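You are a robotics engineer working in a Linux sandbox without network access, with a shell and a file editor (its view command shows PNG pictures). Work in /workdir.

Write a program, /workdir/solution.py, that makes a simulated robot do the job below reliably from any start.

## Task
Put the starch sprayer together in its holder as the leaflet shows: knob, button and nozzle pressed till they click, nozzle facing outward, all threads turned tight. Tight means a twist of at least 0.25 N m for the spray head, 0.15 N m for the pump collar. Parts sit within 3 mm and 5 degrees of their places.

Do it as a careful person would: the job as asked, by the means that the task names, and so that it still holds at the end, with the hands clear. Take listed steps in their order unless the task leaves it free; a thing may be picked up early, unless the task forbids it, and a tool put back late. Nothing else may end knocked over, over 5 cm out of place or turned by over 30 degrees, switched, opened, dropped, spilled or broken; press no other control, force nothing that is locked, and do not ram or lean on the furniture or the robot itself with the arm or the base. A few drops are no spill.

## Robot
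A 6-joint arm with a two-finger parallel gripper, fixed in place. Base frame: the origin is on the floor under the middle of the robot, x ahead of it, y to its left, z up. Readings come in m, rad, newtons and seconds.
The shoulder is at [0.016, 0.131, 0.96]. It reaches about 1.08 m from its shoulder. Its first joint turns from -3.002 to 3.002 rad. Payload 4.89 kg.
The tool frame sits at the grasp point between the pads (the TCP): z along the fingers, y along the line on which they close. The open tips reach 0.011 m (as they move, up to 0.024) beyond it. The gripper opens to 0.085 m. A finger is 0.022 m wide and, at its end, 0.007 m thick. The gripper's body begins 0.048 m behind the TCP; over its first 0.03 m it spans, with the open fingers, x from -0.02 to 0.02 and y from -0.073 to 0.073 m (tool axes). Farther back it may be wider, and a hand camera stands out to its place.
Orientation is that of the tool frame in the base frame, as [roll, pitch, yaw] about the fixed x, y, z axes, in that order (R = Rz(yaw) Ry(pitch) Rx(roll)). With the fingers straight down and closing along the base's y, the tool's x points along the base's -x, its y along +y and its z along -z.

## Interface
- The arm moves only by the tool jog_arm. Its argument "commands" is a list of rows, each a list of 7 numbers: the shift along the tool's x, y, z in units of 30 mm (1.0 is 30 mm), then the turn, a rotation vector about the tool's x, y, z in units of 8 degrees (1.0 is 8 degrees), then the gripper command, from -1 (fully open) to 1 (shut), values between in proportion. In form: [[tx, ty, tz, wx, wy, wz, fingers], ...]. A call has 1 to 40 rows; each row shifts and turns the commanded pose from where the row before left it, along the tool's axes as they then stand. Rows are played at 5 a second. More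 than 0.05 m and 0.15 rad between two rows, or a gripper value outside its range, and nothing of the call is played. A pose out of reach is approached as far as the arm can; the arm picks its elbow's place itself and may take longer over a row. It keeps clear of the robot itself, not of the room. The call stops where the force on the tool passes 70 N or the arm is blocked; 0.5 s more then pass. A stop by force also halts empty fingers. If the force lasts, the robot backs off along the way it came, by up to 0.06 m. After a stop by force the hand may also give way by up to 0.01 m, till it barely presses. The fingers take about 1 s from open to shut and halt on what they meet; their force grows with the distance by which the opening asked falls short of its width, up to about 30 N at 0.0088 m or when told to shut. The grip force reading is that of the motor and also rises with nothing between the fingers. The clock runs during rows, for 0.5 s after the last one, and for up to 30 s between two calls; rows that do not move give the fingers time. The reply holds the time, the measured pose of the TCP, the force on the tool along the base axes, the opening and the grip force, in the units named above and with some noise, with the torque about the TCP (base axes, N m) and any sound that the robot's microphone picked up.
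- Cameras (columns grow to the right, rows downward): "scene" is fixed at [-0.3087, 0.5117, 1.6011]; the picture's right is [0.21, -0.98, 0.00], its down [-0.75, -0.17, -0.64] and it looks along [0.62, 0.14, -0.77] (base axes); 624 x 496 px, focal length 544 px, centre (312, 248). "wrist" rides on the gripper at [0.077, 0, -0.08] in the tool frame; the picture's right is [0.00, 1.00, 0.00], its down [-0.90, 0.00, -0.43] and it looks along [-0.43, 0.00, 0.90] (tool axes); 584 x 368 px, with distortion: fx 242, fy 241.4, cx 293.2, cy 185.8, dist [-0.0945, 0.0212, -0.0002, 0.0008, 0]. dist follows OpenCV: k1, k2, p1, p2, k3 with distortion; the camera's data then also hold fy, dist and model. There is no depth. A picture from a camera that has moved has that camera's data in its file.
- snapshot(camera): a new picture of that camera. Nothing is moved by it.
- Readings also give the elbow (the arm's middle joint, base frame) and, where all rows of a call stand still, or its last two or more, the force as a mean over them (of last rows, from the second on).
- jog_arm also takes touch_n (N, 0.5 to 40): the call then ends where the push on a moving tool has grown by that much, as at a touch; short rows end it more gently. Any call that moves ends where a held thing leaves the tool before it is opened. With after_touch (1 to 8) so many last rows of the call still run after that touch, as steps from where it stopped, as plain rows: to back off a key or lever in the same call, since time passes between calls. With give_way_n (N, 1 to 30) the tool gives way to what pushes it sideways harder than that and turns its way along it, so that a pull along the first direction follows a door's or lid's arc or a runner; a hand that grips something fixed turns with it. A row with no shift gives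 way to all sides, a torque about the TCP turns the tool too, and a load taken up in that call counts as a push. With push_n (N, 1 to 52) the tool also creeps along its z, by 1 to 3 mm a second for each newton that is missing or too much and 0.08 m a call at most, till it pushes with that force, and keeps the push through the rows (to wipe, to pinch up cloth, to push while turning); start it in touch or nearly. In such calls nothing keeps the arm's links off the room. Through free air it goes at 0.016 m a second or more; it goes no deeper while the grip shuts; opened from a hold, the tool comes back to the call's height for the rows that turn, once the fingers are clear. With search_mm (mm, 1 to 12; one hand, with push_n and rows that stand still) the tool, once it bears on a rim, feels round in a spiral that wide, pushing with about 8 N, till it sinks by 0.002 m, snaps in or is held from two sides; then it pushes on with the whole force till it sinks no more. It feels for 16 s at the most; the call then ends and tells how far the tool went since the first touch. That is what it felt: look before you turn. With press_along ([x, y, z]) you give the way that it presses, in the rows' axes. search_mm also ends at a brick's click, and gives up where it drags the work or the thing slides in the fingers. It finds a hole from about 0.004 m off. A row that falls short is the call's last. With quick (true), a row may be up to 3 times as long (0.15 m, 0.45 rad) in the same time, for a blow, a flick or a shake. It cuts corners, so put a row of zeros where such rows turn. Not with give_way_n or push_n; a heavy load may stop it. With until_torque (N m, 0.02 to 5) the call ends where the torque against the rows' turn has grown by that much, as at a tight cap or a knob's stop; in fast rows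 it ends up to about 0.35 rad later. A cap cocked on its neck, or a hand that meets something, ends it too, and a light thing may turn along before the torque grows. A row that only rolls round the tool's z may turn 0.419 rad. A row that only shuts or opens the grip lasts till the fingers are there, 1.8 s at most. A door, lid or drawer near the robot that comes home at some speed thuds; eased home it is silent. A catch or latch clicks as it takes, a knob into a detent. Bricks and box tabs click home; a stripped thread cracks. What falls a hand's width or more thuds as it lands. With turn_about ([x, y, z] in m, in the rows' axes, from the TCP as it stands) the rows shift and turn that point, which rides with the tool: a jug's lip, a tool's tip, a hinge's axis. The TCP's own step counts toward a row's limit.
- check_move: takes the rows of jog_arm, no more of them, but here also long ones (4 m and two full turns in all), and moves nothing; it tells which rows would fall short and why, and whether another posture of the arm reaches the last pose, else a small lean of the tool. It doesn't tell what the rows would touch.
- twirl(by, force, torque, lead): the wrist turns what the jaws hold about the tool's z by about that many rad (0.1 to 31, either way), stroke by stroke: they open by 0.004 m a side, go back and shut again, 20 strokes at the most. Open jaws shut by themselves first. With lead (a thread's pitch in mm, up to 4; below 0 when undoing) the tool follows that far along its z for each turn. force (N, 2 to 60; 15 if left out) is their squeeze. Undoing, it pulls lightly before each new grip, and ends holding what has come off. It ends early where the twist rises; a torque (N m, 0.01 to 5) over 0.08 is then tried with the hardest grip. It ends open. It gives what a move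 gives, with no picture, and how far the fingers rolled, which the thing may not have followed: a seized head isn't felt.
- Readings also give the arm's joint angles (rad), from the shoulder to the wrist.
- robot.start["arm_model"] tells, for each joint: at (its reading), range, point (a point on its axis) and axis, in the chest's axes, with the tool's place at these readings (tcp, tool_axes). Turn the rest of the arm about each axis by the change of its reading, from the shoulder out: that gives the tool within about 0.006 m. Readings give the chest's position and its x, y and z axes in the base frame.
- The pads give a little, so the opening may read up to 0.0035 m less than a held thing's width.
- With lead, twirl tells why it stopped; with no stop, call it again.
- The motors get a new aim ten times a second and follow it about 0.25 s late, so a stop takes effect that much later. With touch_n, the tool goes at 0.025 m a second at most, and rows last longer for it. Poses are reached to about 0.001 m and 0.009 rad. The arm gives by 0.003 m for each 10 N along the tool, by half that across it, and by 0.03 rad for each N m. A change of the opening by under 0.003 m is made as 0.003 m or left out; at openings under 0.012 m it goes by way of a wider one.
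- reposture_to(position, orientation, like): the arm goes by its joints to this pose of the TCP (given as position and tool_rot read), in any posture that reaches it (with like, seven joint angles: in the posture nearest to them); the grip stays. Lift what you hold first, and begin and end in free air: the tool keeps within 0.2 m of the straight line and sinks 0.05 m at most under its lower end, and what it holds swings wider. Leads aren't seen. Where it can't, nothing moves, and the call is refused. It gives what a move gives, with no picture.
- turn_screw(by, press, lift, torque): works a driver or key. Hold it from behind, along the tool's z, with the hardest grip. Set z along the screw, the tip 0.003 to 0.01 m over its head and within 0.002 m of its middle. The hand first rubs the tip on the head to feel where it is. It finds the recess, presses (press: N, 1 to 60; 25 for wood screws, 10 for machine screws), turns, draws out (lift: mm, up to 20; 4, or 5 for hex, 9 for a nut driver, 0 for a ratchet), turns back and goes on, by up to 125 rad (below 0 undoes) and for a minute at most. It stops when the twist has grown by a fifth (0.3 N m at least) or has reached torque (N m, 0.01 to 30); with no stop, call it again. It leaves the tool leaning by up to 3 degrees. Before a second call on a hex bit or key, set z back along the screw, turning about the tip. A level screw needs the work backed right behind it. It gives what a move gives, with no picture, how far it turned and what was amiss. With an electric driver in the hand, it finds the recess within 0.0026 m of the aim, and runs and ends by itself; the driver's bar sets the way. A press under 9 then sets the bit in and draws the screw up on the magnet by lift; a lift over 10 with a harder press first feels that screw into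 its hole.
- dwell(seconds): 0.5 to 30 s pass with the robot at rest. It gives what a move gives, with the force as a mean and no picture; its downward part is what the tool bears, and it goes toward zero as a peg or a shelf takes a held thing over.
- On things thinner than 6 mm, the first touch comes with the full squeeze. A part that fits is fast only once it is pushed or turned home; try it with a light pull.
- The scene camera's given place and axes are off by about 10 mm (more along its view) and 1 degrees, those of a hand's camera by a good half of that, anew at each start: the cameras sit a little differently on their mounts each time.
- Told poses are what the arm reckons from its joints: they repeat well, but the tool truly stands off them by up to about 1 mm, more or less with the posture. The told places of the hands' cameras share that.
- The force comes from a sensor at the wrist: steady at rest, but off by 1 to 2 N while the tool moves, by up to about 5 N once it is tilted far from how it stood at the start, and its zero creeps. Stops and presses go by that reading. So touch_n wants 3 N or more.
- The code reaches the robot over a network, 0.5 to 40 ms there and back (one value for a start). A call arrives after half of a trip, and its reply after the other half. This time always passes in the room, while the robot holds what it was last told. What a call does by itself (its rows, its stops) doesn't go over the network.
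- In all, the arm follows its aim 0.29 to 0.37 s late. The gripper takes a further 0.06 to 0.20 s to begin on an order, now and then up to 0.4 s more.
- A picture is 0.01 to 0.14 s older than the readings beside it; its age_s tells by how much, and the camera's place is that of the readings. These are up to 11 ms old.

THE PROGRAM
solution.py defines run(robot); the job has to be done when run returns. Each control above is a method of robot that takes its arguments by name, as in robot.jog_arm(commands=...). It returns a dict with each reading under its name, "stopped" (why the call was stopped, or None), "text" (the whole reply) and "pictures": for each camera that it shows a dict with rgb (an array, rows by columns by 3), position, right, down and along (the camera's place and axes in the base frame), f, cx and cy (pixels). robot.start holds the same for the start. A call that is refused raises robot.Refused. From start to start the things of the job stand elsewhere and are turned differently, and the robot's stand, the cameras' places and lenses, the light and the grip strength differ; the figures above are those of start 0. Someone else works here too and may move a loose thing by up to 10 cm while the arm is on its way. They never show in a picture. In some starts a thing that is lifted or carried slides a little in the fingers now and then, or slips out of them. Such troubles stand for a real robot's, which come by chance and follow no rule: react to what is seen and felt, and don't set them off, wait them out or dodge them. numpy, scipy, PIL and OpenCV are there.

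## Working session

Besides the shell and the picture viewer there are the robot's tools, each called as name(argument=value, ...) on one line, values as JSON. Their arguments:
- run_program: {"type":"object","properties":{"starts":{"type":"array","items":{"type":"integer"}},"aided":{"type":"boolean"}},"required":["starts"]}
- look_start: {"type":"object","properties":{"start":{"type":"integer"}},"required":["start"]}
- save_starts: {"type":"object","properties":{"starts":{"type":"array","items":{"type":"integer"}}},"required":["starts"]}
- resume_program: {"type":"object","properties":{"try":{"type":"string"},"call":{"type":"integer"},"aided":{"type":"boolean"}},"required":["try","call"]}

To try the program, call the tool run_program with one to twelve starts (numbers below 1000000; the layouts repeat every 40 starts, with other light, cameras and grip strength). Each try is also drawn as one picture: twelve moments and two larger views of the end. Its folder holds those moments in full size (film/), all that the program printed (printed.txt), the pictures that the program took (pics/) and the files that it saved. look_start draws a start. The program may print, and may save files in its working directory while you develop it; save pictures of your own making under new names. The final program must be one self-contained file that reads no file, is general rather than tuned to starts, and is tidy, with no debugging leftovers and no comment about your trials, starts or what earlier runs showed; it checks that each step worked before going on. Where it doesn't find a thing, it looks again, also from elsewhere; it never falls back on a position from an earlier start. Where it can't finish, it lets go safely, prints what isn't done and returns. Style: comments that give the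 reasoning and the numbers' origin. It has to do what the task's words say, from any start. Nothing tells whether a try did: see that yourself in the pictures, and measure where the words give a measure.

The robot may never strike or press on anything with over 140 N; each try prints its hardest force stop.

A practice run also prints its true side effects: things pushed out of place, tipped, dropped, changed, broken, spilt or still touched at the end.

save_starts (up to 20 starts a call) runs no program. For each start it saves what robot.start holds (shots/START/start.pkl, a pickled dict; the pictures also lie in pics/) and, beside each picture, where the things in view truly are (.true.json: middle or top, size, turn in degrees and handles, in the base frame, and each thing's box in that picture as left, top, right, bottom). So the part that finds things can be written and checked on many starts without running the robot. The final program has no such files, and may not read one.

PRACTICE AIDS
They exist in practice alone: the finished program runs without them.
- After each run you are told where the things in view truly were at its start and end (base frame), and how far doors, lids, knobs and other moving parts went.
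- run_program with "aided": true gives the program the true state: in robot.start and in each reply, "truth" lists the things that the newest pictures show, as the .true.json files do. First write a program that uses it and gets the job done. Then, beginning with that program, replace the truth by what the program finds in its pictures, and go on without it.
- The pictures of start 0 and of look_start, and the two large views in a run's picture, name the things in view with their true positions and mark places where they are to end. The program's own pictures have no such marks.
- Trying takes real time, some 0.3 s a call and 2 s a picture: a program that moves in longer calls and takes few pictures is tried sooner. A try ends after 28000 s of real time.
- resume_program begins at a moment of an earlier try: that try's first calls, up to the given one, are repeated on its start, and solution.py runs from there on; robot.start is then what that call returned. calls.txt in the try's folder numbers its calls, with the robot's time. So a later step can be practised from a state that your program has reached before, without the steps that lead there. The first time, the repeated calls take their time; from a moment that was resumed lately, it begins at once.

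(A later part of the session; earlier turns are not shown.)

```bash
cd /workdir; cat src/60* src/70*
```

```text
# ---------------------------------------------------------------- looking and moving about

def standing(x, y, z, towards, tilt=0):
    """Tool pose with the fingers down and the camera towards that bearing; a positive tilt lowers the camera."""
    return pose((x, y, z), towards * DEG * UP) @ DOWN @ about("y", -tilt * DEG)


# Together the high views show every corner of the bench past the rack and the bottle. The low ones, with their
# slant, pin the camera's mount down.
HIGH_VIEWS = [standing(*v) for v in ((0, -170, 250, -90), (-40, 40, 250, -90), (110, 100, 230, 0, -18),
                                     (120, -90, 240, -20, -5), (-150, -60, 240, -170, 10), (-110, 110, 250, 160, -10))]
LOW_VIEWS = [standing(*v) for v in ((-50, -30, 165, -150, -25), (0, 30, 175, -90, 25), (10, -40, 170, -60, -25))]
HOME = standing(-40, -20, 280, -90)
OVER_ALL = 125  # clears the tallest loose part, wherever it may stand
PLAUSIBLE = 0.2  # edge support times colour support: true matches give over 0.3, chance ones rarely over 0.2


class Cell:
    """What is known of the bench, and the ways to look at it and move over it."""

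    def __init__(self, robot):
        self.robot, self.arm = robot, Arm(robot)
        self.mount, self.gain = HERE, 1.0
        self.places = {FIXTURE: HERE, BOTTLE: HERE, ROOM: HERE, LEAFLET: pose((20, 170, 0))}
        self.done = []  # the parts that are fitted
        self.unsure = set()  # parts that may lie any way up
        # Where to look first for a part: later, where it was taken from and where it was going.
        self.likeliest = {part: [] for part in PARTS}
        self.likeliest[PLUNGER] = [stood(hole.at, PLUNGER.stands) for hole in RACK_HOLES]
        self.refuted = {part: [] for part in PARTS}  # places that a closer look did not bear out
        self.views = []  # since anything last changed on the bench
        self.held, self.grip, self.width = None, HERE, 0.0  # the part in the hand, its pose there, the opening on it
        self.random = np.random.default_rng(0)

    def things(self, *but):
        return [(shape, T) for shape, T in self.places.items() if shape not in but]

    def loose(self):
        return [part for part in PARTS if part not in self.done and part is not self.held]

    # -- moving

    def route(self, goal):
        """Stops on a clear way to the goal: straight up, across, and straight down."""
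        arm, start, things = self.arm, self.arm.tool, self.things()
        load = carry(self.grip, self.held.skin) if self.held else np.zeros((0, 3))
        reach = np.vstack([hand_balls(arm.opening)[0], load])
        hang = max(T[2, 3] - carry(T, reach)[:, 2].min() for T in (start, goal))
        least = min(4, *arm.gap(np.array([start, goal]), arm.opening, things, load)) - 1

        def cost(stops):
            poses = np.concatenate([arm.between(a, b, 10, 0.08) for a, b in zip([start] + stops, stops)])
            gaps = arm.gap(poses, arm.opening, things, load)
            return len(poses) + np.sum((15 - gaps).clip(min=0) ** 2) / 10 + 1e6 * (gaps.min() < least)

        def plain():
            for height in OVER_ALL + hang + np.array([0, 35, 80, 130]):
                a, b = (raised(T, max(0, height - T[2, 3])) for T in (start, goal))
                across = pose(b[:3, 3] - a[:3, 3])
                yield from ([a, *via, b, goal] for via in ([], [across @ a], [inverse(across) @ b], [HOME]))

        def roundabout():  # near the end of its reach the arm can rise only by drawing in
            inward = unit(carry(inverse(arm.bench), SHOULDER[None])[0] * (1, 1, 0))
            for k in range(80):
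                a, b = (pose(self.random.choice([0, 40, 90]) * inward + self.random.uniform(0, 180) * UP) @ T
                        for T in (start, goal))
                via = standing(*self.random.uniform((-200, -300, OVER_ALL + hang, -180, -40), (150, 80, 380, 180, 40)))
                yield [a, via, b, goal]

        for ways in (plain, roundabout):
            options = list(ways())
            costs = [cost(stops) for stops in options]
            if min(costs) < 1e6:
                return options[np.argmin(costs)]
        return []

    def slipped(self):
        """Raises if the jaws have closed in on where the held part was."""
        if self.held and self.arm.opening < self.width - 0.5 * SQUEEZE:
            part, self.held = self.held, None
            self.lose(part)
            self.arm.note(self.robot.dwell(seconds=3))  # till it has stopped rolling
            self.views = []
            raise Trouble(f"the {part.name} left the fingers")

    def move(self, goal, step=40.0, **options):
        """Straight to the goal. False if a touch that was asked for ended the move."""
        for _ in range(4):
            arrived = self.arm.line(goal, step, **options)
            if "held thing" in self.arm.stopped:  # it may only have slid: see whether the jaws close in
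                self.arm.shift((0, 0, 0), rest=4)
                self.slipped()
                continue
            self.slipped()
            if arrived or "touch_n" in options:
                return arrived
            break
        raise Trouble(f"the arm stopped: {self.arm.stopped}")

    def visit(self, goal):
        """Goes to the goal by a clear way. False if there is none."""
        stops = self.route(goal)
        for stop in stops:
            if length(stop[:3, 3] - self.arm.tool[:3, 3]) > 2 or angle_between(stop, self.arm.tool) > 1.5 * DEG:
                self.move(stop)
        return bool(stops)

    def travel(self, goal):
        if not self.visit(goal):
            raise Trouble("no clear way for the arm")

    # -- looking

    def picture(self):
        self.arm.shift((0, 0, 0), rest=1)  # a picture may be 0.14 s older than the pose told with it
        return self.robot.snapshot(camera="wrist")["pictures"]["wrist"], self.arm.told, self.arm.opening

    def view(self, picture, told, opening):
        back = inverse(self.arm.bench)
        return View(picture, back @ camera_pose(picture) @ self.mount, back @ told, opening, self.gain)

    def look(self):
        return self.view(*self.picture())

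    def keep(self, views):
        self.views = (self.views + views)[-18:]  # each takes up to 20 MB

    def tour(self, poses, margin):
        """Pictures from those of the poses that the arm can take."""
        roomy = self.arm.gap(np.array(poses), self.arm.opening, self.things()) > margin
        return [self.picture() for T, fine in zip(poses, roomy) if fine and self.visit(T)]

    def anywhere(self, count):
        low, high = (-330, -300, 150, -180, -30), (200, 130, 280, 180, 40)
        return [standing(*self.random.uniform(low, high)) for _ in range(count)]

    def look_closely(self, points, count, *but):
        """Views of the points from near by, past everything else and from well different sides."""
        arm, centre = self.arm, (points.min(0) + points.max(0)) / 2
        arm.jaws(WIDEST)
        spots = np.array([(25, 0, 40), (35, 65, 40), (35, -65, 40), (15, 0, 80), (25, 90, 80), (25, -90, 80),
                          (10, 0, 140), (10, 110, 160), (10, -110, 160)])  # in the tool frame, clear of the fingers
        turns = np.array([standing(0, 0, 0, towards, tilt) for towards in range(0, 360, 20) for tilt in (-25, 0, 25)])
        poses = (pose(centre) @ turns[:, None] @ pose(-spots)).reshape(-1, 4, 4)
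        poses = poses[arm.gap(poses, WIDEST, self.things()) > 12]
        eyes = carry(poses, LENS_AT[None])[:, 0]
        points = self.random.choice(points, 12)
        hidden = np.any([shape.hides(T, np.tile(points, (len(eyes), 1)), np.repeat(eyes, 12, 0))
                         for shape, T in self.things(*but)], 0).reshape(-1, 12).mean(1)
        size = np.ptp(points, axis=0).max()
        cost = 8 * hidden + np.abs(length(eyes - centre) - max(125, 1.4 * size)) / 50
        views = []
        while len(views) < count and cost.min(initial=np.inf) < np.inf:
            k = np.argmin(cost + 0.4 * np.abs(arm.joints(poses) - arm.joints(arm.tool)).sum(1))
            cost[k] = np.inf
            if self.visit(poses[k]):
                views.append(self.look())
                apart = np.arccos(np.clip(unit(eyes - centre) @ unit(eyes[k] - centre), -1, 1))
                cost += 6 * ramp(apart, 55 * DEG, 0)
        if not views:
            raise Trouble("no place to look from")
        self.keep(views)
        return views

    # -- the bench

    def find_the_bench(self):
        """Places the bench frame by the scene camera, and then more nearly by the hand camera."""
        arm, picture = self.arm, self.robot.start["pictures"]["scene"]
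        for _ in range(4):
            support, bench = find_bench(View(picture, camera_pose(picture)), 1100, 180, TABLE)
            if support > 0.5:  # true matches give 0.6 to 0.9, chance ones about 0.4
                break
            # The arm may be in the way. Towards its own stand and upward it meets nothing.
            out = arm.told[:3, 3] * (1, 1, 0)
            arm.shift(40 * UP - unit(out) * np.clip(length(out) - 380, 0, 120) + 70 * np.cross(UP, unit(out)))
            picture = self.robot.snapshot(camera="scene")["pictures"]["scene"]
        else:
            raise Trouble("the holder is not in view")
        arm.bench = bench
        # The scene camera may be 70 mm out, so the hand turns only once it is well away from the wall.
        arm.shift(HOME[:3, 3] - arm.tool[:3, 3])
        arm.jaws(WIDEST)
        for T in (HOME, along("y", -60) @ HOME, along("x", -60) @ HOME):
            self.move(T)
            support, bench = find_bench(self.look(), 120, 10, 0)
            if support > 0.45:
                arm.bench = arm.bench @ bench
                return
        raise Trouble("the holder is not where the scene camera showed it")

    def calibrate(self):
        """Finds the hand camera's seat and the bench frame to about 0.5 mm, the light's cast and the leaflet."""
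        pictures = self.tour(HIGH_VIEWS, 20)
        for more in (LOW_VIEWS, self.anywhere(6), self.anywhere(6)):
            self.mount = calibrate([picture for picture, _, _ in pictures])
            for again in (False, True):
                views = [self.view(*p) for p in pictures]
                T = find_nearby(LANDMARKS, views, *[np.arange(-24, 25, 3.0)] * 2, np.arange(-3, 3.1, 1.5), 12)
                T, seat = fit_mount(LANDMARKS, T, views, [(BOTTLE, T)], (5, 4, 3, 2, 1.5, 1, 0.7, 0.7))
                support = edge_support(LANDMARKS, T, views, [(BOTTLE, T)])[0]
                self.mount, self.arm.bench = self.mount @ seat, self.arm.bench @ stood(T, T[2, 3])
                if not again:
                    pictures += self.tour(more, 12)
            if support > 0.6:  # a true fit gives about 0.8
                break
        else:
            raise Trouble("the hand camera's pictures do not agree")
        self.gain = white_balance([self.view(*p) for p in pictures])
        self.views = [self.view(*p) for p in pictures]
        self.places[LEAFLET] = find_leaflet(self.views, self.things(LEAFLET, ROOM))

    # -- the parts

    def quality(self, part, T, views):
        """Edge support times colour support. Grey says nothing on a grey table, so there the edges count twice."""
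        things = self.things(part)
        edges = edge_support(part, T, views, things)[0]
        return edges * (edges if part.colour == "grey" else colour_support(part, T, views, things))

    def can_rest(self, part, T):
        """A part neither floats nor sinks into things, except into the holes that are made for it."""
        if lean(T) < 20 * DEG and any(length((T - other)[:2, 3]) < 15 for other in self.likeliest[part]):
            return True
        return abs(clearance(carry(T, part.skin), 0, self.things(part))) < 5

    def best_of(self, part, guesses, views):
        """The best quality that fits from these guesses reach, and its pose. Upright gets the benefit of doubt."""
        fits = [self.settled(part, T, views) for T in guesses]
        return max(((self.quality(part, T, views) * self.can_rest(part, T), T) for T in fits),
                   key=lambda found: found[0] * (1.1 if lean(found[1]) < 10 * DEG else 1))

    def settled(self, part, T, views):
        """The pose fitted to the views. If that stands on the bench or on the part's stand, it does so exactly."""
        things = self.things(part)
        if len(views) > 1:
            T = fit(part, T, views, things, (3, 3, 3, 8, 8, 8))
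        if part is RING and lean(T) > 90 * DEG:  # it is the same either way up
            T = T @ pose(2 * RING.middle) @ DOWN
        for height in {0, part.stands}:
            if lean(T) < 9 * DEG and abs(T[2, 3] - height) < 2.5:
                return fit(part, stood(T, height), views, things, (3, 3, 0.01, 0.01, 0.01, 8), (3, 2, 1.5, 1, 1, 0.7))
        return T if len(views) > 1 else fit(part, T, views, things, (1, 1, 0.3, 1, 1, 2))

    def search(self, part, upright):
        """Looks for the part in the views so far, first where it is likeliest, and notes a plausible place."""
        heights = [part.stands + 0.8 * part.high[2]] if upright else [5, 13, 25, 40, 82, 95, 125, 160]
        things = self.things(part)

        def judged(guesses):
            quality, T = self.best_of(part, guesses, self.views)
            middle = carry(T, part.middle[None])[0]
            return quality * 0.6 ** sum(length(middle - other) < 20 for other in self.refuted[part]), T

        found = [judged([T]) for T in self.likeliest[part]]
        for spot in likely_spots(part, self.views, things, heights, 8 if part.colour in ("black", "grey") else 3):
            if any(quality > 2 * PLAUSIBLE for quality, _ in found):
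                break
            guess = pose_at(part, spot, self.views, things, upright)
            found.append(judged(other_ways(part, guess, self.views, not upright)))
        quality, T = best(found)
        if quality > (1.2 if upright else 0.6) * PLAUSIBLE:  # a closer look follows on any find
            self.places[part] = T

    def take_stock(self, needed, upright=False):
        """Checks all loose parts from above and looks for those that have gone, longest for the needed one."""
        for attempt in range(4):
            if attempt or len(self.views) < 5:
                self.arm.jaws(WIDEST)
                self.keep([self.view(*p) for p in self.tour(self.anywhere(6) if attempt else HIGH_VIEWS, 12)])
            for part in self.loose():
                if part in self.places and self.gone(part, self.views):
                    self.lose(part)
            # The plainest parts first: once known, they no longer mislead the search for the others.
            for standing_only in (True, False)[not upright:]:
                for part in (TUBE, HEAD, KNOB, RING, COLLAR, NOZZLE, BUTTON, BARREL, PLUNGER):
                    if part in self.loose() and part not in self.places:
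                        self.search(part, standing_only)
            if all(part in self.places for part in needed):
                return

    def lose(self, part):
        """Forgets where the part is, and which way up."""
        self.places.pop(part, None)
        self.unsure.add(part)

    def gone(self, part, views):
        """Whether the views show the part's place well, but not the part."""
        T, things = self.places[part], self.things(part)
        views = [v for v in views if v.sees(carry(T, part.flesh), things).mean() > 0.5]
        return bool(views) and self.quality(part, self.settled(part, T, views), views) < 0.7 * PLAUSIBLE

    def track_bottle(self, views):
        """The bottle has play in its holder. Follows it, with what is fitted, by its rim or by the head."""
        anchor, shape = (HEAD, HEAD) if HEAD in self.done else (BOTTLE, RIM)
        was = self.places[anchor]
        T = fit(shape, was, views, self.things(anchor), (2, 2, 1, 0.3, 0.3, 3 * (anchor is HEAD) + 0.01))
        for thing in [BOTTLE] + self.done:
            self.places[thing] = T @ inverse(was) @ self.places[thing]

    def inspect(self, part):
        """Measures the part's pose from close by; raises if it is not there."""
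        if part not in self.places:
            self.take_stock([part])
            if part not in self.places:
                raise Lost(f"the {part.name} is nowhere to be seen")
        T = self.places[part]
        points = carry(T, part.skin)
        on_bottle = points[:, 2].max() > 110 and np.hypot(*T[:2, 3]) < 80
        if on_bottle:
            points = points[points[:, 2] > points[:, 2].max() - 25]  # the rest may be sunk in it
        views = self.look_closely(points, 3 if part in self.unsure else 2, part)
        if on_bottle:
            self.track_bottle(views)
        unsure = part in self.unsure
        quality, T = self.best_of(part, other_ways(part, T, views, unsure), views)
        quality *= 1 if unsure else 1.5  # just as it was expected, less evidence will do
        if unsure or quality < 2 * PLAUSIBLE:
            other = pose_at(part, points.mean(0), views, self.things(part), False)
            quality, T = best([(quality, T), self.best_of(part, other_ways(part, other, views, True), views)])
        if quality < PLAUSIBLE * (0.7 if part.colour == "grey" else 1):  # from close by, chance gives grey under 0.14
            self.refuted[part].append(carry(self.places[part], part.middle[None])[0])
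            self.views = views  # the older ones may show it where it no longer is
            self.lose(part)
            raise Trouble(f"the {part.name} is not where it was thought to be")
        self.places[part] = T
        self.unsure.discard(part)


# ---------------------------------------------------------------- choosing how to take a part and put it down
# Costs have no unit: 1 is about as unwelcome as a 30 degree tilt of the hand, or 4 mm of room instead of plenty.

LIFT = 60  # with the way back along the fingers, enough to draw the plunger out of the rack


@dataclass
class Grasp:
    tool: np.ndarray  # the tool's pose in the part's axes
    width: float
    opening: float  # of the jaws on the way in
    back: float  # the length of that way, along the fingers
    cost: float


@dataclass
class Goals:
    """Poses in which a part may be let go, what each costs, and from how high it has to be lowered there."""
    poses: np.ndarray
    costs: np.ndarray
    lowered: float


def squared(part, T):
    """A round part's pose spun so that its y axis lies level, or along the bench's if it stands on end."""
    if not part.round:
        return T
    return T @ about("z", np.arctan2(T[2, 1], T[2, 0]) if abs(T[2, 2]) < 0.999 else -heading(T) * np.sign(T[2, 2]))


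def ways_to_hold(part, hold, T, failed):
    """Tool poses in the part's axes for one hold on the part at T, cheapest first, and their costs."""
    side, tilt, bite, aside, flip = grid(np.arange(0, 360, 10) * DEG, np.arange(-180, 180, 10) * DEG,
                                         (3, 5, 8, 12), (0, -4, 4, -7, 7, -9, 9), (0, np.pi) if hold.shift else (0,))
    contact = about("z", side) @ pose((0, hold.shift, hold.height))
    G = (contact @ DOWN @ about("y", tilt) @ along("x", aside) @ along("z", bite - tip_reach(hold.width))
         @ about("z", flip))
    slant, slope = lean(T @ G @ DOWN), np.abs((T @ G)[:, 2, 1])
    lever = length(((T @ contact)[:, :3, 3] - carry(T, part.middle[None]))[:, :2])
    costs = (np.abs(tilt) / (45 * DEG) + (np.abs(tilt) > DEG) + (slant / (35 * DEG)) ** 2 + 6 * slope
             + np.abs(bite - hold.bite) / 4 + np.abs(aside) / 3 + lever / 25 + 0.5 * part.holds.index(hold))
    for tool in failed:  # what has failed is tried otherwise
        costs += 3 * (length((T @ G - tool)[:, :3, 3]) < 8) * (angle_between(T @ G, tool) < 25 * DEG)
    order = [k for k in np.argsort(costs, kind="stable") if slant[k] < 72 * DEG and slope[k] < 0.4]
    return G[order], costs[order]


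def strain(arm, tools):
    """The cost of a wrist near the end of its roll."""
    return 2 * ramp(np.abs(arm.joints(tools)[..., 5]), 2.6, 3)


def workable(up):
    """Whether, with "up" lying like this in the tool's axes, the fingers neither point up nor close from below."""
    return (up[..., 2] < 0.1) & (np.abs(up[..., 1]) < 0.4)


def placing(arm, grip, width, goals, things):
    """The cheapest way to bring a part, held at `grip` in the tool frame, to one of the goals:
    its cost, the tool's pose there and the opening that lets go. None if there is none."""
    tools = goals.poses @ inverse(grip)
    slant = lean(tools @ DOWN)
    costs = goals.costs + (slant / (45 * DEG)) ** 2 + strain(arm, tools)
    costs += 0.15 * np.abs(arm.joints(tools) - arm.joints(arm.tool)).sum(1)
    costs[~workable(tools[:, 2, :3])] = np.inf
    opening = width + 7
    checks = [(tools, width, 0.3, 0), (tools, opening, 0.3, 1), (raised(tools, goals.lowered / 2), width, 2, 1),
              (raised(tools, goals.lowered), width, 4, 1), (tools @ along("z", -30), opening, 4, 1)]
    for poses, jaws, least, weight in checks:
        left = np.flatnonzero(costs < np.inf)
        if not len(left):
            return None
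        gaps = arm.gap(poses[left], jaws, things)
        costs[left] += np.where(gaps > least, weight * 2 / (np.abs(gaps) + 1), np.inf)
    chosen = np.argmin(costs)
    return (costs[chosen], tools[chosen], opening) if costs[chosen] < np.inf else None


def way_in_costs(arm, part, T, G, width, openings, back, things, lifted):
    """For each of the openings, what it costs to reach each of the grasps G, close on the part and lift it out."""
    centres, radii = hand_balls(width)
    fine = clearance(carry(G, centres), radii, [(part, HERE)]) > -1.3
    if not part.round:  # a pad that meets a spout or handle turns the part
        fine &= clearance(carry(G, centres), radii, [(Shape(*part.solids[1:]), HERE)]) > 1.5
    fine[fine] = arm.gap(T @ G[fine], width, things) > 1
    stages = ((0, 0), (10, 0), (back, 0), (back, 30), (back, LIFT))  # back along the fingers, then up
    tools = np.array([raised(T @ G[fine] @ along("z", -out), up) for out, up in stages])
    load = clearance(carry(tools @ inverse(G[fine]), part.skin), 0, things)
    free = (load.min(0) > load[0].clip(max=0) - 1.5) | (not lifted)  # it may touch whatever it stands on or in
    gaps = np.zeros((len(openings), len(G)))
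    fine[fine] = free
    for k, opening in enumerate(openings):
        gaps[k, fine] = arm.gap(tools[:, free], opening, things + [(part, T)]).min(0)
    return np.where(gaps > 1, 4 / gaps.clip(min=1) + strain(arm, T @ G), np.inf)


def choose_grasp(arm, part, T, goals, things, failed=(), lifted=True):
    """A cheap grasp on the part at T from which it can be brought to one of the goals, or None."""
    chosen, enough, ends = None, np.inf, {}
    for back, hold in ((back, hold) for back in (25, 80) for hold in part.holds):
        if chosen and chosen.back < back:
            break
        G, costs = ways_to_hold(part, hold, T, failed)
        fits = workable(goals.poses[:, 2, :3] @ G[:, :3, :3]).any(1)
        G, costs = G[fits], costs[fits]
        for first in range(0, len(G), 72):
            if costs[first] > enough:
                break
            batch, openings = slice(first, first + 72), hold.width + np.array([18, 11, 6])
            options = costs[batch] + way_in_costs(arm, part, T, G[batch], hold.width, openings, back, things, lifted)
            for k in np.argsort(options.min(0))[:12]:
                cost, tool = options[:, k].min(), G[first + k]
                if cost > (chosen.cost if chosen else 1e9):
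                    break
                key = np.round(inverse(tool)[:3, 2 * part.round:] + 0.001, 1).tobytes()  # a round part's spin is free
                if key not in ends:
                    ends[key] = placing(arm, inverse(tool), hold.width, goals, things)
                end = ends[key]
                if end and (not chosen or cost + end[0] < chosen.cost):
                    chosen = Grasp(tool, hold.width, openings[np.argmin(options[:, k])], back, cost + end[0])
                    enough = costs[first + k] + 0.4 * (chosen.cost - costs[first + k])  # others will hardly do better
    return chosen


def seat(step, places):
    """Where the step's part belongs. The head starts 11.5 degrees round, since tight is that much over two turns on."""
    x, y, z = carry(places[step.onto], np.array([step.mouth]))[0]
    turn = {HEAD: 11.5 * DEG, NOZZLE: heading(places[step.onto])}.get(step.part, 0)
    return pose((x, y, z - step.depth), turn * UP)


def seat_goals(step, places):
    lowest = 0 if step.clicks else step.rests
    height, spin = grid(np.linspace(lowest, step.loose, 14 if step.loose > lowest else 1),
                        np.arange(0, 360, 15) * DEG if step.part.round else [0])
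    return Goals(raised(seat(step, places), height) @ about("z", spin), (0.6 if step.clicks else 0.2) * height,
                 step.depth + 15)


def bench_goals(part, tip, things):
    """Poses, tipped by this angle, at the roomiest spots of the bench's free front. Slanted fingers reach under a
    small part, so one that won't topple may be let go a little over the bench."""
    spots = np.column_stack(grid(np.arange(-160, 161, 20.0), np.arange(-290, -129, 20.0), [20]))
    room = clearance(spots[:, None], 0, [(shape, T) for shape, T in things if shape is not ROOM], 130)
    spots = spots[peaks(room - length(spots - (0, -220, 20)) / 10 + 50, spots, 90, 2)]
    turn, spin = grid(np.arange(0, 360, 20) * DEG, np.arange(0, 360, 10) * DEG if np.sin(tip) > 0.01 else [0])
    poses = (pose(spots)[:, None] @ about("z", turn) @ about("y", tip) @ about("z", spin) @ pose(-part.middle))
    poses = poses.reshape(-1, 4, 4)
    poses = raised(poses, -carry(poses, part.skin)[..., 2].min(1))
    height = carry(poses, part.middle[None])[:, 0, 2]
    falls = np.array([0.0] if tip == 0 and part in (TUBE, BARREL, PLUNGER, BUTTON) else [0, 3, 6, 10, 14])
    costs = (height - height.min()) / 4 + falls[:, None] / 3  # the lower it lies, the surer it stays
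    return Goals(raised(poses, falls[:, None]).reshape(-1, 4, 4), costs.ravel(), 30)
```

```bash
cd /workdir; cat src/80*; cat dev/spy.py dev/y1.py dev/ed.py dev/show.sh
```

```text
# ---------------------------------------------------------------- the job

FIRM = 30  # N, the most that a push fit needs; these click at 10 to 18 N


class Job(Cell):
    def __init__(self, robot):
        super().__init__(robot)
        self.fast = set()  # parts whose click was heard or whose tightness was felt
        self.forced = 0  # how often the part in work was pressed or turned since it was set in place
        self.failed = []  # tool poses of grips that came to nothing
        self.doubted = []  # places where the last look before a grip failed; found there again, a part is there

    # -- handling

    def approach(self, goal, step, touch=5):
        """The last stretch, gently and in stages, since each stage takes out the drift of the one before.
        False if the hand or its load touched something."""
        return all(self.move(stage, step, touch_n=touch) for stage in self.arm.between(self.arm.tool, goal, 22, 1))

    def back_off(self, distance=30):
        self.arm.shift(-distance * self.arm.tool[:3, 2], step=15)

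    def pick(self, part, grasp, lifted=True):
        arm = self.arm
        self.travel(self.places[part] @ grasp.tool @ along("z", -grasp.back))
        arm.jaws(grasp.opening)
        # Someone may have moved it while the arm was on its way.
        T, view = self.places[part], self.look()
        confirmed = any(length(T[:3, 3] - other) < 2 for other in self.doubted)
        if view.sees(carry(T, part.flesh), self.things(part)).mean() > 0.5 and not confirmed:
            seen = self.settled(part, T, [view])
            if self.quality(part, seen, [view]) < 0.7 * PLAUSIBLE or length(seen[:3, 3] - T[:3, 3]) > 5:
                self.views = []
                self.doubted.append(T[:3, 3])
                raise Trouble(f"the {part.name} is not under the hand as expected")
            T = self.places[part] = pose((seen[:3, 3] - T[:3, 3]) * (1, 1, 0)) @ T
        tool = T @ grasp.tool
        self.move(tool @ along("z", 5 - grasp.back))
        self.views = []
        self.failed.append(tool)  # till it has worked
        if not self.approach(tool, 5) and length(tool[:3, 3] - arm.tool[:3, 3]) > 1.5:
            self.back_off(grasp.back)
            raise Trouble(f"the fingers met something on their way to the {part.name}")
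        arm.jaws(max(0, grasp.width - SQUEEZE - 1))
        if not -4.5 < arm.opening - grasp.width < 2:  # the pads give by up to 3.5 mm
            width = arm.opening
            arm.jaws(grasp.opening)
            self.back_off(grasp.back)
            self.unsure.add(part)
            self.refuted[part] += [carry(T, part.middle[None])[0]] * (width < 2)
            raise Trouble(f"the jaws shut to {width:.0f} mm on the {part.name}, not to {grasp.width:.0f} mm")
        self.failed.pop()
        self.held, self.width = part, arm.opening
        self.likeliest[part].append(T)
        self.grip = inverse(arm.tool) @ self.places.pop(part)
        self.grip[1, 3] = inverse(grasp.tool)[1, 3]  # closing has centred it
        if lifted:
            self.move(tool @ along("z", -grasp.back), 12)
            self.move(raised(tool @ along("z", -grasp.back), LIFT), 20)

    def check_grip(self):
        tool = self.arm.tool
        self.grip = inverse(tool) @ pose_in_hand(self.held, tool @ self.grip, self.look(), tip_reach(self.width))

    def plan(self, goals):
        """The tool's pose that brings the held part to the best of the goals, and the opening to let go there."""
        plan = placing(self.arm, self.grip, self.width, goals, self.things())
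        if plan is None:
            raise Trouble(f"as it sits in the hand, the {self.held.name} can't be put there")
        return plan[1:]

    def over(self, goals):
        """Brings the held part over the best of the goals, and gives the plan for it."""
        for checked in (False, True):
            tool, opening = self.plan(goals)
            above = raised(tool, goals.lowered - max(0, (tool @ self.grip)[2, 3] - goals.poses[:, 2, 3].min()))
            if checked and angle_between(above, self.arm.tool) < 20 * DEG:
                self.move(above)
            else:
                self.travel(above)
            if not checked:
                self.check_grip()
        return tool, opening

    def let_go(self, opening):
        part, self.held = self.held, None
        self.places[part] = self.arm.tool @ self.grip
        self.arm.jaws(opening)
        self.back_off()
        self.views = []

    def put_down(self, goals):
        part = self.held
        tool, opening = self.over(goals)
        self.move(raised(tool, 10))
        self.approach(raised(tool, -1), 2)
        self.let_go(opening)
        self.unsure.add(part)

    def restage(self, part, may_clear=True):
        """Puts a part down where there is room, as near upright as it can be brought; or clears what is in its way."""
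        T, things = self.places[part], self.things(part)
        for tip in (0, 90 * DEG, 180 * DEG):
            goals = bench_goals(part, tip, things)
            grasp = choose_grasp(self.arm, part, T, goals, things, self.failed)
            if grasp:
                print(f"moving the {part.name} to a free spot")
                self.pick(part, grasp)
                self.put_down(goals)
                return
        neighbours = [other for other in self.loose() if other in self.places and other is not part and may_clear]
        for other in sorted(neighbours, key=lambda other: length(self.places[other][:3, 3] - T[:3, 3]))[:3]:
            things = self.things(part, other)
            if choose_grasp(self.arm, part, T, bench_goals(part, min(lean(T), 90 * DEG), things), things):
                self.inspect(other)
                return self.restage(other, False)
        raise Trouble(f"the hand can't get at the {part.name}")

    def make_room(self):
        """The head, once on, overhangs the holder. Moves away the parts that it would shield."""
        built = {shape: T for shape, T in self.places.items() if shape not in self.loose()}
        for step in STEPS[len(self.done):]:
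            T = self.places.get(step.part)
            if HEAD in built and T is not None and length(T[:2, 3]) < 140:
                grasp = choose_grasp(self.arm, step.part, T, seat_goals(step, built), list(built.items()))
                if grasp is None or grasp.cost > 7:
                    self.inspect(step.part)
                    self.restage(step.part)
            built[step.part] = seat(step, built)

    # -- fitting

    def ease(self, zero):
        """Takes a downward push off, so that the arm doesn't spring forward when the jaws open."""
        self.arm.shift(UP * max(0.5, self.arm.force[2] - zero - 2) / STIFFNESS, rest=2)

    def push(self, limit, floor, zero):
        """Presses down in small steps till there is a click, `limit` newtons are reached or the tool is down at
        `floor`. Gives the force that it came to."""
        arm, clicks = self.arm, self.arm.clicks
        while arm.clicks == clicks and arm.force[2] - zero < limit and arm.tool[2, 3] > floor:
            arm.shift(-1.5 * UP, rest=2)
            self.slipped()
        return arm.force[2] - zero

    def sunk(self, step, T):
        """How deep a long part at T already sticks in its mouth, however aslant; 0 if it doesn't."""
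        mouth = carry(inverse(T) @ seat(step, self.places), UP[None] * step.depth)[0]
        return mouth[2] if step.depth > 50 and length(mouth[:2]) < 12 and mouth[2] > 12 and lean(T) < 45 * DEG else 0

    def lower(self, step, aim, end, short):
        """Lowers the held part from `short` to `end` mm over its seat, where the tool would be at `aim`.
        The head and the collar have only 0.5 mm of play, so on a rim it feels its way. True if it got there."""
        arm, clicks = self.arm, self.arm.clicks

        def there():
            return arm.tool[2, 3] - aim[2, 3] < max(end, step.rests) + 2.5 or arm.clicks > clicks

        for radius in (4, 4, 6, 4):
            for _ in range(2):  # the joints stop up to a millimetre short; the second go takes that out
                self.move(raised(aim, short + 3), 3)
            # The arm stops 0.35 s after a touch. At 1 mm a row the push stays under the 9 N that swing a part
            # round between the pads.
            self.approach(raised(aim, max(end - 1, step.rests - 2)), 1, touch=4)
            caught = arm.tool[2, 3]
            if not there():
                arm.feel(radius)
                self.slipped()
            if there():
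                return True
            if arm.tool[2, 3] < caught - 2:  # past one rim and on the next
                aim = pose((arm.tool - aim)[:3, 3] * (1, 1, 0)) @ aim
            short = arm.tool[2, 3] - aim[2, 3]
            arm.shift(4 * UP)
        return False

    def insert(self, step):
        """Puts the held part in its place, presses it there if it is to click, and lets go."""
        arm, part, goals, home = self.arm, step.part, seat_goals(step, self.places), seat(step, self.places)
        sunk = self.sunk(step, arm.tool @ self.grip)
        # One that sticks in its mouth is only set upright: drawn out aslant, it would hook and lift the bottle.
        tool, opening = self.plan(goals) if sunk else self.over(goals)
        end = (tool @ self.grip - home)[2, 3]  # how far over its seat it is to be let go
        arm.shift((0, 0, 0), rest=3)
        zero, clicks = arm.force[2], arm.clicks
        if not self.lower(step, raised(tool, -end), end, step.depth - sunk):
            short = (arm.tool @ self.grip - home)[2, 3]
            if self.sunk(step, arm.tool @ self.grip):
                self.let_go(opening)
            else:
                arm.shift(UP * (step.depth + 12 - short), step=8)
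            raise Trouble(f"the {part.name} catches {short - 4:.0f} mm over its seat")
        if step.clicks and arm.clicks == clicks:
            self.push(FIRM, tool[2, 3] - (4 if end < 1 else 1), zero)
        self.ease(zero)
        self.let_go(opening)
        if step.clicks and arm.clicks > clicks:
            self.fast.add(part)
        self.places[part] = raised(home, step.rests * (not step.clicks))

    def from_above(self, point, opening, width, turns=np.arange(0, 360, 10) * DEG):
        """Brings the fingers straight down to 20 mm over the point. Gives the tool's pose with the tips at it once
        they are `width` apart."""
        tools = pose(point + UP * tip_reach(width)) @ about("z", turns) @ DOWN
        gaps = self.arm.gap(raised(tools, 2), opening, self.things())
        tool = tools[np.argmin(np.abs(self.arm.joints(tools)[:, 5]) + 20 / gaps.clip(min=0.01))]
        self.arm.jaws(opening)
        self.travel(raised(tool, 25))
        self.move(raised(tool, 20))
        self.views = []
        return tool

    def around(self, part, **options):
        """Brings the open jaws down round a part that stands in its place. False if they met something."""
        hold = part.holds[0]
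        tips = carry(self.places[part], UP[None] * (hold.height - hold.bite))[0]
        return self.approach(self.from_above(tips, hold.width + 12, hold.width, **options), 5)

    def screw(self, step):
        """Turns the part tight. One that was tight while still high is cocked, and is undone instead."""
        arm, part = self.arm, step.part
        turn = 2 * np.pi * (step.rests / step.pitch + 0.5)
        if self.around(part):
            height = arm.tool[2, 3]
            if part in self.fast:
                self.fast.remove(part)
                arm.twirl(by=-turn, force=30, lead=-step.pitch)
            else:
                arm.twirl(by=turn, force=20, torque=step.torque, lead=step.pitch)
                if "torque" in arm.stopped:
                    self.fast.add(part)
            self.places[part] = raised(self.places[part], arm.tool[2, 3] - height)
        arm.jaws(part.holds[0].width + 14)
        self.back_off()

    def press(self, step):
        """Presses a part that is already started with the fingertips."""
        arm, part = self.arm, step.part
        opening = 16 if part in (TUBE, RING) else 0  # to span their bores
        tool = self.from_above(carry(self.places[part], UP[None] * part.high[2])[0], opening, opening)
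        self.move(raised(tool, 6), 5)
        arm.shift((0, 0, 0), rest=3)
        zero, clicks = arm.force[2], arm.clicks
        self.approach(raised(tool, -1), 1.5)
        force = self.push(FIRM if step.clicks else 10, tool[2, 3] - step.depth - 4, zero)
        if arm.clicks > clicks or force >= FIRM:  # what bears that without a click has clicked before
            self.fast.add(part)
        self.ease(zero)
        self.back_off()
        self.places[part] = raised(self.places[part], (seat(step, self.places) - self.places[part])[2, 3])

    def aim_nozzle(self, by):
        arm, T = self.arm, self.places[NOZZLE]
        if self.around(NOZZLE, turns=heading(T) + np.array([0, np.pi])):
            arm.jaws(NOZZLE.holds[0].width - SQUEEZE)
            arm.play(arm.tool @ about("z", -np.linspace(0, by, 12)[1:]), until_torque=0.3)
            self.places[NOZZLE] = T @ about("z", by)
        arm.jaws(NOZZLE.holds[0].width + 12)
        self.back_off()

    def misfit(self, step):
        """How far the part is from its seat: sideways at the mouth, upward, its lean and its turn."""
        T, home = self.places[step.part], seat(step, self.places)
        mouth = UP[None] * min(step.depth, step.part.high[2])
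        off = (carry(T, mouth) - carry(home, mouth))[0]
        return length(off[:2]), off[2], lean(T), wrap(heading(T) - heading(home))

    def advance(self, step):
        """Looks at the step's part and does the next thing that it needs. True once it is fitted."""
        part = step.part
        self.inspect(part)
        aside, high, tilt, turn = self.misfit(step)
        # The pictures are good to about 2 mm and 5 degrees here. That is enough, since a part is either home or
        # held up 6 mm or more; only a click or a twist has to be heard or felt.
        if aside < 4 and -4 < high < max(step.rests, step.loose) + 3 and tilt < 15 * DEG:
            if high < 3.5 and (part in self.fast or not (step.clicks or step.pitch) and tilt < 7 * DEG):
                if part is not NOZZLE or abs(turn) < 3.5 * DEG:
                    self.places[part] = raised(self.places[part], -high)
                    return True
                self.aim_nozzle(-turn)
                return False
            self.forced += 1
            if self.forced <= 2 or part in self.fast or high < step.rests - 2:  # else it is taken off and set anew
                self.screw(step) if step.pitch else self.press(step)
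                return False
        self.forced = 0
        self.fast.discard(part)
        T = self.places[part] = squared(part, self.places[part])
        lifted = not self.sunk(step, T)
        grasp = choose_grasp(self.arm, part, T, seat_goals(step, self.places), self.things(part), self.failed, lifted)
        if grasp:
            self.likeliest[part].append(raised(seat(step, self.places), step.rests))
            self.pick(part, grasp, lifted)
            self.insert(step)
        else:
            self.restage(part)
        return False

    def recover(self, part):
        """After trouble: empties the hand gently and sees where everything is now."""
        if self.held:
            for tip in (0, 90 * DEG, 180 * DEG, lean(DOWN @ self.grip)):  # the last is just as it hangs
                goals = bench_goals(self.held, tip, self.things())
                if placing(self.arm, self.grip, self.width, goals, self.things()):
                    break
            self.put_down(goals)
        if part in self.places:
            self.take_stock([])

    def fit_part(self, step):
        troubles, troubled = [], False
        for _ in range(16):
            try:
                if troubled:
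                    self.recover(step.part)
                    troubled = False
                if step.part is HEAD and length(self.places.get(HEAD, HOME)[:2, 3]) > 10:
                    self.make_room()
                if self.advance(step):
                    self.done.append(step.part)
                    print(f"the {step.part.name} is fitted")
                    return
            except Trouble as trouble:
                print(trouble)
                troubles.append(trouble)
                troubled = True
                if sum(isinstance(t, Lost) for t in troubles) == 2:
                    break
        raise Trouble(f"the {step.part.name} would not go home")

    def assemble(self):
        self.find_the_bench()
        self.calibrate()
        self.take_stock(PARTS, upright=True)
        self.track_bottle(self.look_closely(RIM.edges(HERE, UP * 500, 10)[0], 2, BOTTLE))
        for step in STEPS:
            self.fit_part(step)

    def finish(self):
        """Leaves the hand empty and clear."""
        try:
            self.recover(None)
            self.travel(HOME)
        except Trouble as trouble:
            print(trouble)


def run(robot):
    job = Job(robot)
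    try:
        job.assemble()
    except (Trouble, robot.Refused) as trouble:
        print(trouble)
    job.finish()
    missing = [part.name for part in PARTS if part not in job.done]
    print("not done: " + ", ".join(missing) if missing else "the sprayer is put together")


# ======================= development harness (not part of the final program)
import pickle as _pk, time as _tm
class Spy:
    def __init__(s, robot):
        s._r = robot; s.start = robot.start; s.Refused = robot.Refused; s.last = robot.start; s.n = 0; s.log = []; s.tag = ''; s.calls = []
        s.keep(robot.start, 'start')
    def keep(s, r, tag):
        for cam, p in r.get('pictures', {}).items():
            s.log.append(dict(n=s.n, cam=cam, tag=tag, pic={k: v for k, v in p.items() if k != 'rgb'}, truth=r.get('truth'),
                              position=s.last['position'], tool_rot=s.last['tool_rot'], opening=s.last['opening']))
    def save(s):
        _pk.dump(s.log, open('log.pkl', 'wb')); _pk.dump(s.calls, open('calls.pkl', 'wb'))
    def __getattr__(s, name):
        f = getattr(s._r, name)
        def call(**kw):
            r = f(**kw); s.n += 1
            if 'position' in r: s.last = r
            s.calls.append((s.n, name, s.tag, {k: (v if k != 'commands' else len(v)) for k, v in kw.items()}, {k: v for k, v in r.items() if k not in ('pictures', 'text')}))
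            s.keep(r, s.tag)
            return r
        return call
def true_things(r): return {t['name']: t for t in r.get('truth') or []}
def true_bench(r):
    pl = true_things(r)['pump plunger']; T = pose(np.array(pl['centre']) * 1000, (0, 0, pl['yaw'] * DEG)) @ pose((150, -120, 0)); T[2, 3] = 740
    return T
def true_places(r, bench):
    out = {}
    for part in PARTS:
        t = true_things(r).get(part.name)
        if t and t['tilt'] < 3:
            T = inverse(bench) @ pose(np.array(t['centre']) * 1000, (0, 0, t['yaw'] * DEG))
            out[part] = T @ pose((dict([(HEAD, 5.5), (NOZZLE, -4.5)]).get(part, 0), 0, -part.middle[2]))
    return out
_LOG = open('dev.txt', 'w')
def _v(T): return ' '.join('%.1f' % x for x in np.r_[T[:3, 3], Rotation.from_matrix(T[:3, :3]).as_rotvec() / DEG])
def dlog(job, *a): print('[%d %.0fs cpu%.0f]' % (job.robot.n, job.robot.last.get('time_s', 0), _tm.process_time()), *a, file=_LOG, flush=True)
def _truth(job, part):
    for e in job.robot.log[::-1][:3]:
        t = {t['name']: t for t in e['truth'] or []}.get(part if isinstance(part, str) else part.name)
        if t and 'tilt' in t:
            c = carry(inverse(job.arm.bench), 1000 * np.array([t['centre']]))[0]
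            return c, t
    return None, None
def _vs(job, part, T):
    c, t = _truth(job, part)
    if c is None: return ''
    mid = part.middle + (dict([(HEAD, -5.5), (NOZZLE, 4.5)]).get(part, 0) - part.middle[0], 0, 0)
    return '| minus truth %s tilt %.0f/%s yaw %.0f/%.0f' % ((carry(T, mid[None])[0] - c).round(1), lean(T) / DEG, t['tilt'], heading(T) / DEG, wrap(t['yaw'] * DEG - heading(job.arm.bench)) / DEG)
def _wrap(cls, name, before=None, after=None):
    f = getattr(cls, name)
    def g(self, *a, **k):
        old = self.robot.tag; self.robot.tag = name + ' ' + ' '.join(getattr(getattr(x, 'part', x), 'name', '') for x in a[:1]) if name not in ('push',) else old
        if before: before(self, *a)
        try: r = f(self, *a, **k)
        except Trouble as t: dlog(self, name, 'TROUBLE', t); raise
        finally: self.robot.tag = old
        if after: after(self, r, *a)
        return r
    setattr(cls, name, g)
_wrap(Cell, 'find_the_bench', None, lambda j, r: dlog(j, 'bench', _v(j.arm.bench)))
_wrap(Cell, 'calibrate', None, lambda j, r: dlog(j, 'calibrated', _v(j.arm.bench), 'mount', _v(j.mount), 'leaflet', _v(j.places[LEAFLET]), 'gain', j.gain.round(2)))
_wrap(Cell, 'take_stock', None, lambda j, r, *a: dlog(j, 'stock', len(j.views), *['%s:%s' % (p.name.split()[1], ('%.0f,%.0f,%.0f/%.0f' % (*j.places[p][:3, 3], lean(j.places[p]) / DEG)) if p in j.places else 'LOST') for p in j.loose() if p in j.unsure or p not in j.places or not j.done and j.robot.n < 45]))
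_wrap(Cell, 'track_bottle', None, lambda j, r, *a: dlog(j, '  bottle', _v(j.places[BOTTLE]), 'true', np.round(_truth(j, 'starch bottle')[0] if _truth(j, 'starch bottle')[1] else 0, 1), *(['head', _v(j.places[HEAD])] if HEAD in j.done else [])))
_wrap(Cell, 'inspect', None, lambda j, r, p: dlog(j, 'inspect', p.name, _v(j.places[p]), 'q %.2f' % j.quality(p, j.places[p], j.views[-2:]), _vs(j, p, j.places[p])))
_wrap(Job, 'pick', lambda j, p, g, *a: dlog(j, 'pick', p.name, 'tilt %.0f cost %.1f open %.0f w %.0f' % (lean(j.places[p] @ g.tool @ DOWN) / DEG, g.cost, g.opening, g.width)), lambda j, r, p, g, *a: dlog(j, '  held', '%.1f' % j.width))
def _b(j): j._g = j.grip
_wrap(Job, 'check_grip', _b, lambda j, r: dlog(j, '  grip change', (carry(j.grip, j.held.middle[None]) - carry(j._g, j.held.middle[None]))[0].round(1), (Rotation.from_matrix((j.grip @ inverse(j._g))[:3, :3]).as_rotvec() / DEG).round(1), _vs(j, j.held, j.arm.tool @ j.grip)))
_wrap(Job, 'approach', None, lambda j, r, g, s, *a: dlog(j, '  approach', r, (j.arm.tool[:3, 3] - g[:3, 3]).round(1), 'F', j.arm.force.round(1), *(['part', (j.arm.tool @ j.grip)[:3, 3].round(1)] if j.held else [])))
_wrap(Job, 'push', None, lambda j, r, *a: dlog(j, '  push %.0f' % r, j.arm.clicks, 'F', j.arm.force.round(1), *(['part', (j.arm.tool @ j.grip)[:3, 3].round(1)] if j.held else [])))
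_wrap(Job, 'lower', None, lambda j, r, *a: dlog(j, '  lower', r, 'part', (j.arm.tool @ j.grip)[:3, 3].round(1)))
_fe = Arm.feel
def _feel(s, r):
    z = s.tool[:3, 3]; t = s.robot.last['time_s']; _fe(s, r); print('   feel %d %.0fs' % (r, s.robot.last['time_s'] - t), (s.tool[:3, 3] - z).round(1), s.stopped[17:70], file=_LOG, flush=True)
Arm.feel = _feel
for _n in ('aim_nozzle', 'insert', 'screw', 'press', 'restage', 'put_down', 'recover'): _wrap(Job, _n, lambda j, *a, _n=_n: dlog(j, _n), None)
_tw = Arm.twirl
def _twirl(s, **k):
    _tw(s, **k); print('   twirl', s.stopped, s.reply.get('fingers rolled'), s.reply.get('strokes'), s.reply.get('heard'), np.round(s.reply['wrist_torque'], 2), file=_LOG, flush=True)
Arm.twirl = _twirl
_look = Cell.look
def _look2(s):
    v = _look(s); s.robot.log[-1].update(camera=v.camera, tool=v.tool, gain=s.gain, places={getattr(k, 'name', n): T for n, (k, T) in enumerate(s.places.items())}, held=s.held and s.held.name, grip=s.grip); return v
Cell.look = _look2
_run = run
def run(robot):
    robot = Spy(robot)
    try: _run(robot)
    except Exception as e:
        import traceback; traceback.print_exc(file=_LOG); _LOG.flush(); print('CRASH', repr(e))
    finally: robot.save(); print('cpu %.0f s, %d calls, %d pictures' % (_tm.process_time(), robot.n, len(robot.log)))
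def sub(f, a, b):
    f='/workdir/src/'+[x for x in __import__('os').listdir('/workdir/src') if x.startswith(str(f))][0] if isinstance(f,int) else f
    s=open(f).read(); assert s.count(a)==1, (f, a, s.count(a)); open(f,'w').write(s.replace(a,b))
def cut(f, start, end, new):
    f='/workdir/src/'+[x for x in __import__('os').listdir('/workdir/src') if x.startswith(str(f))][0] if isinstance(f,int) else f
    s=open(f).read(); assert s.count(start)==1,(start,s.count(start)); a=s.index(start); b=s.index(end,a+1) if end else len(s); open(f,'w').write(s[:a]+new+s[b:])
#!/bin/bash
# show.sh RUN from to
sed 's/  */ /g; s/ cpu[0-9]*//; s/minus truth/-T/; s/pump //; s/spray //' /workdir/runs/$1/dev.txt | sed -n "${2:-1},${3:-999}p" | cut -c1-${4:-150}
```

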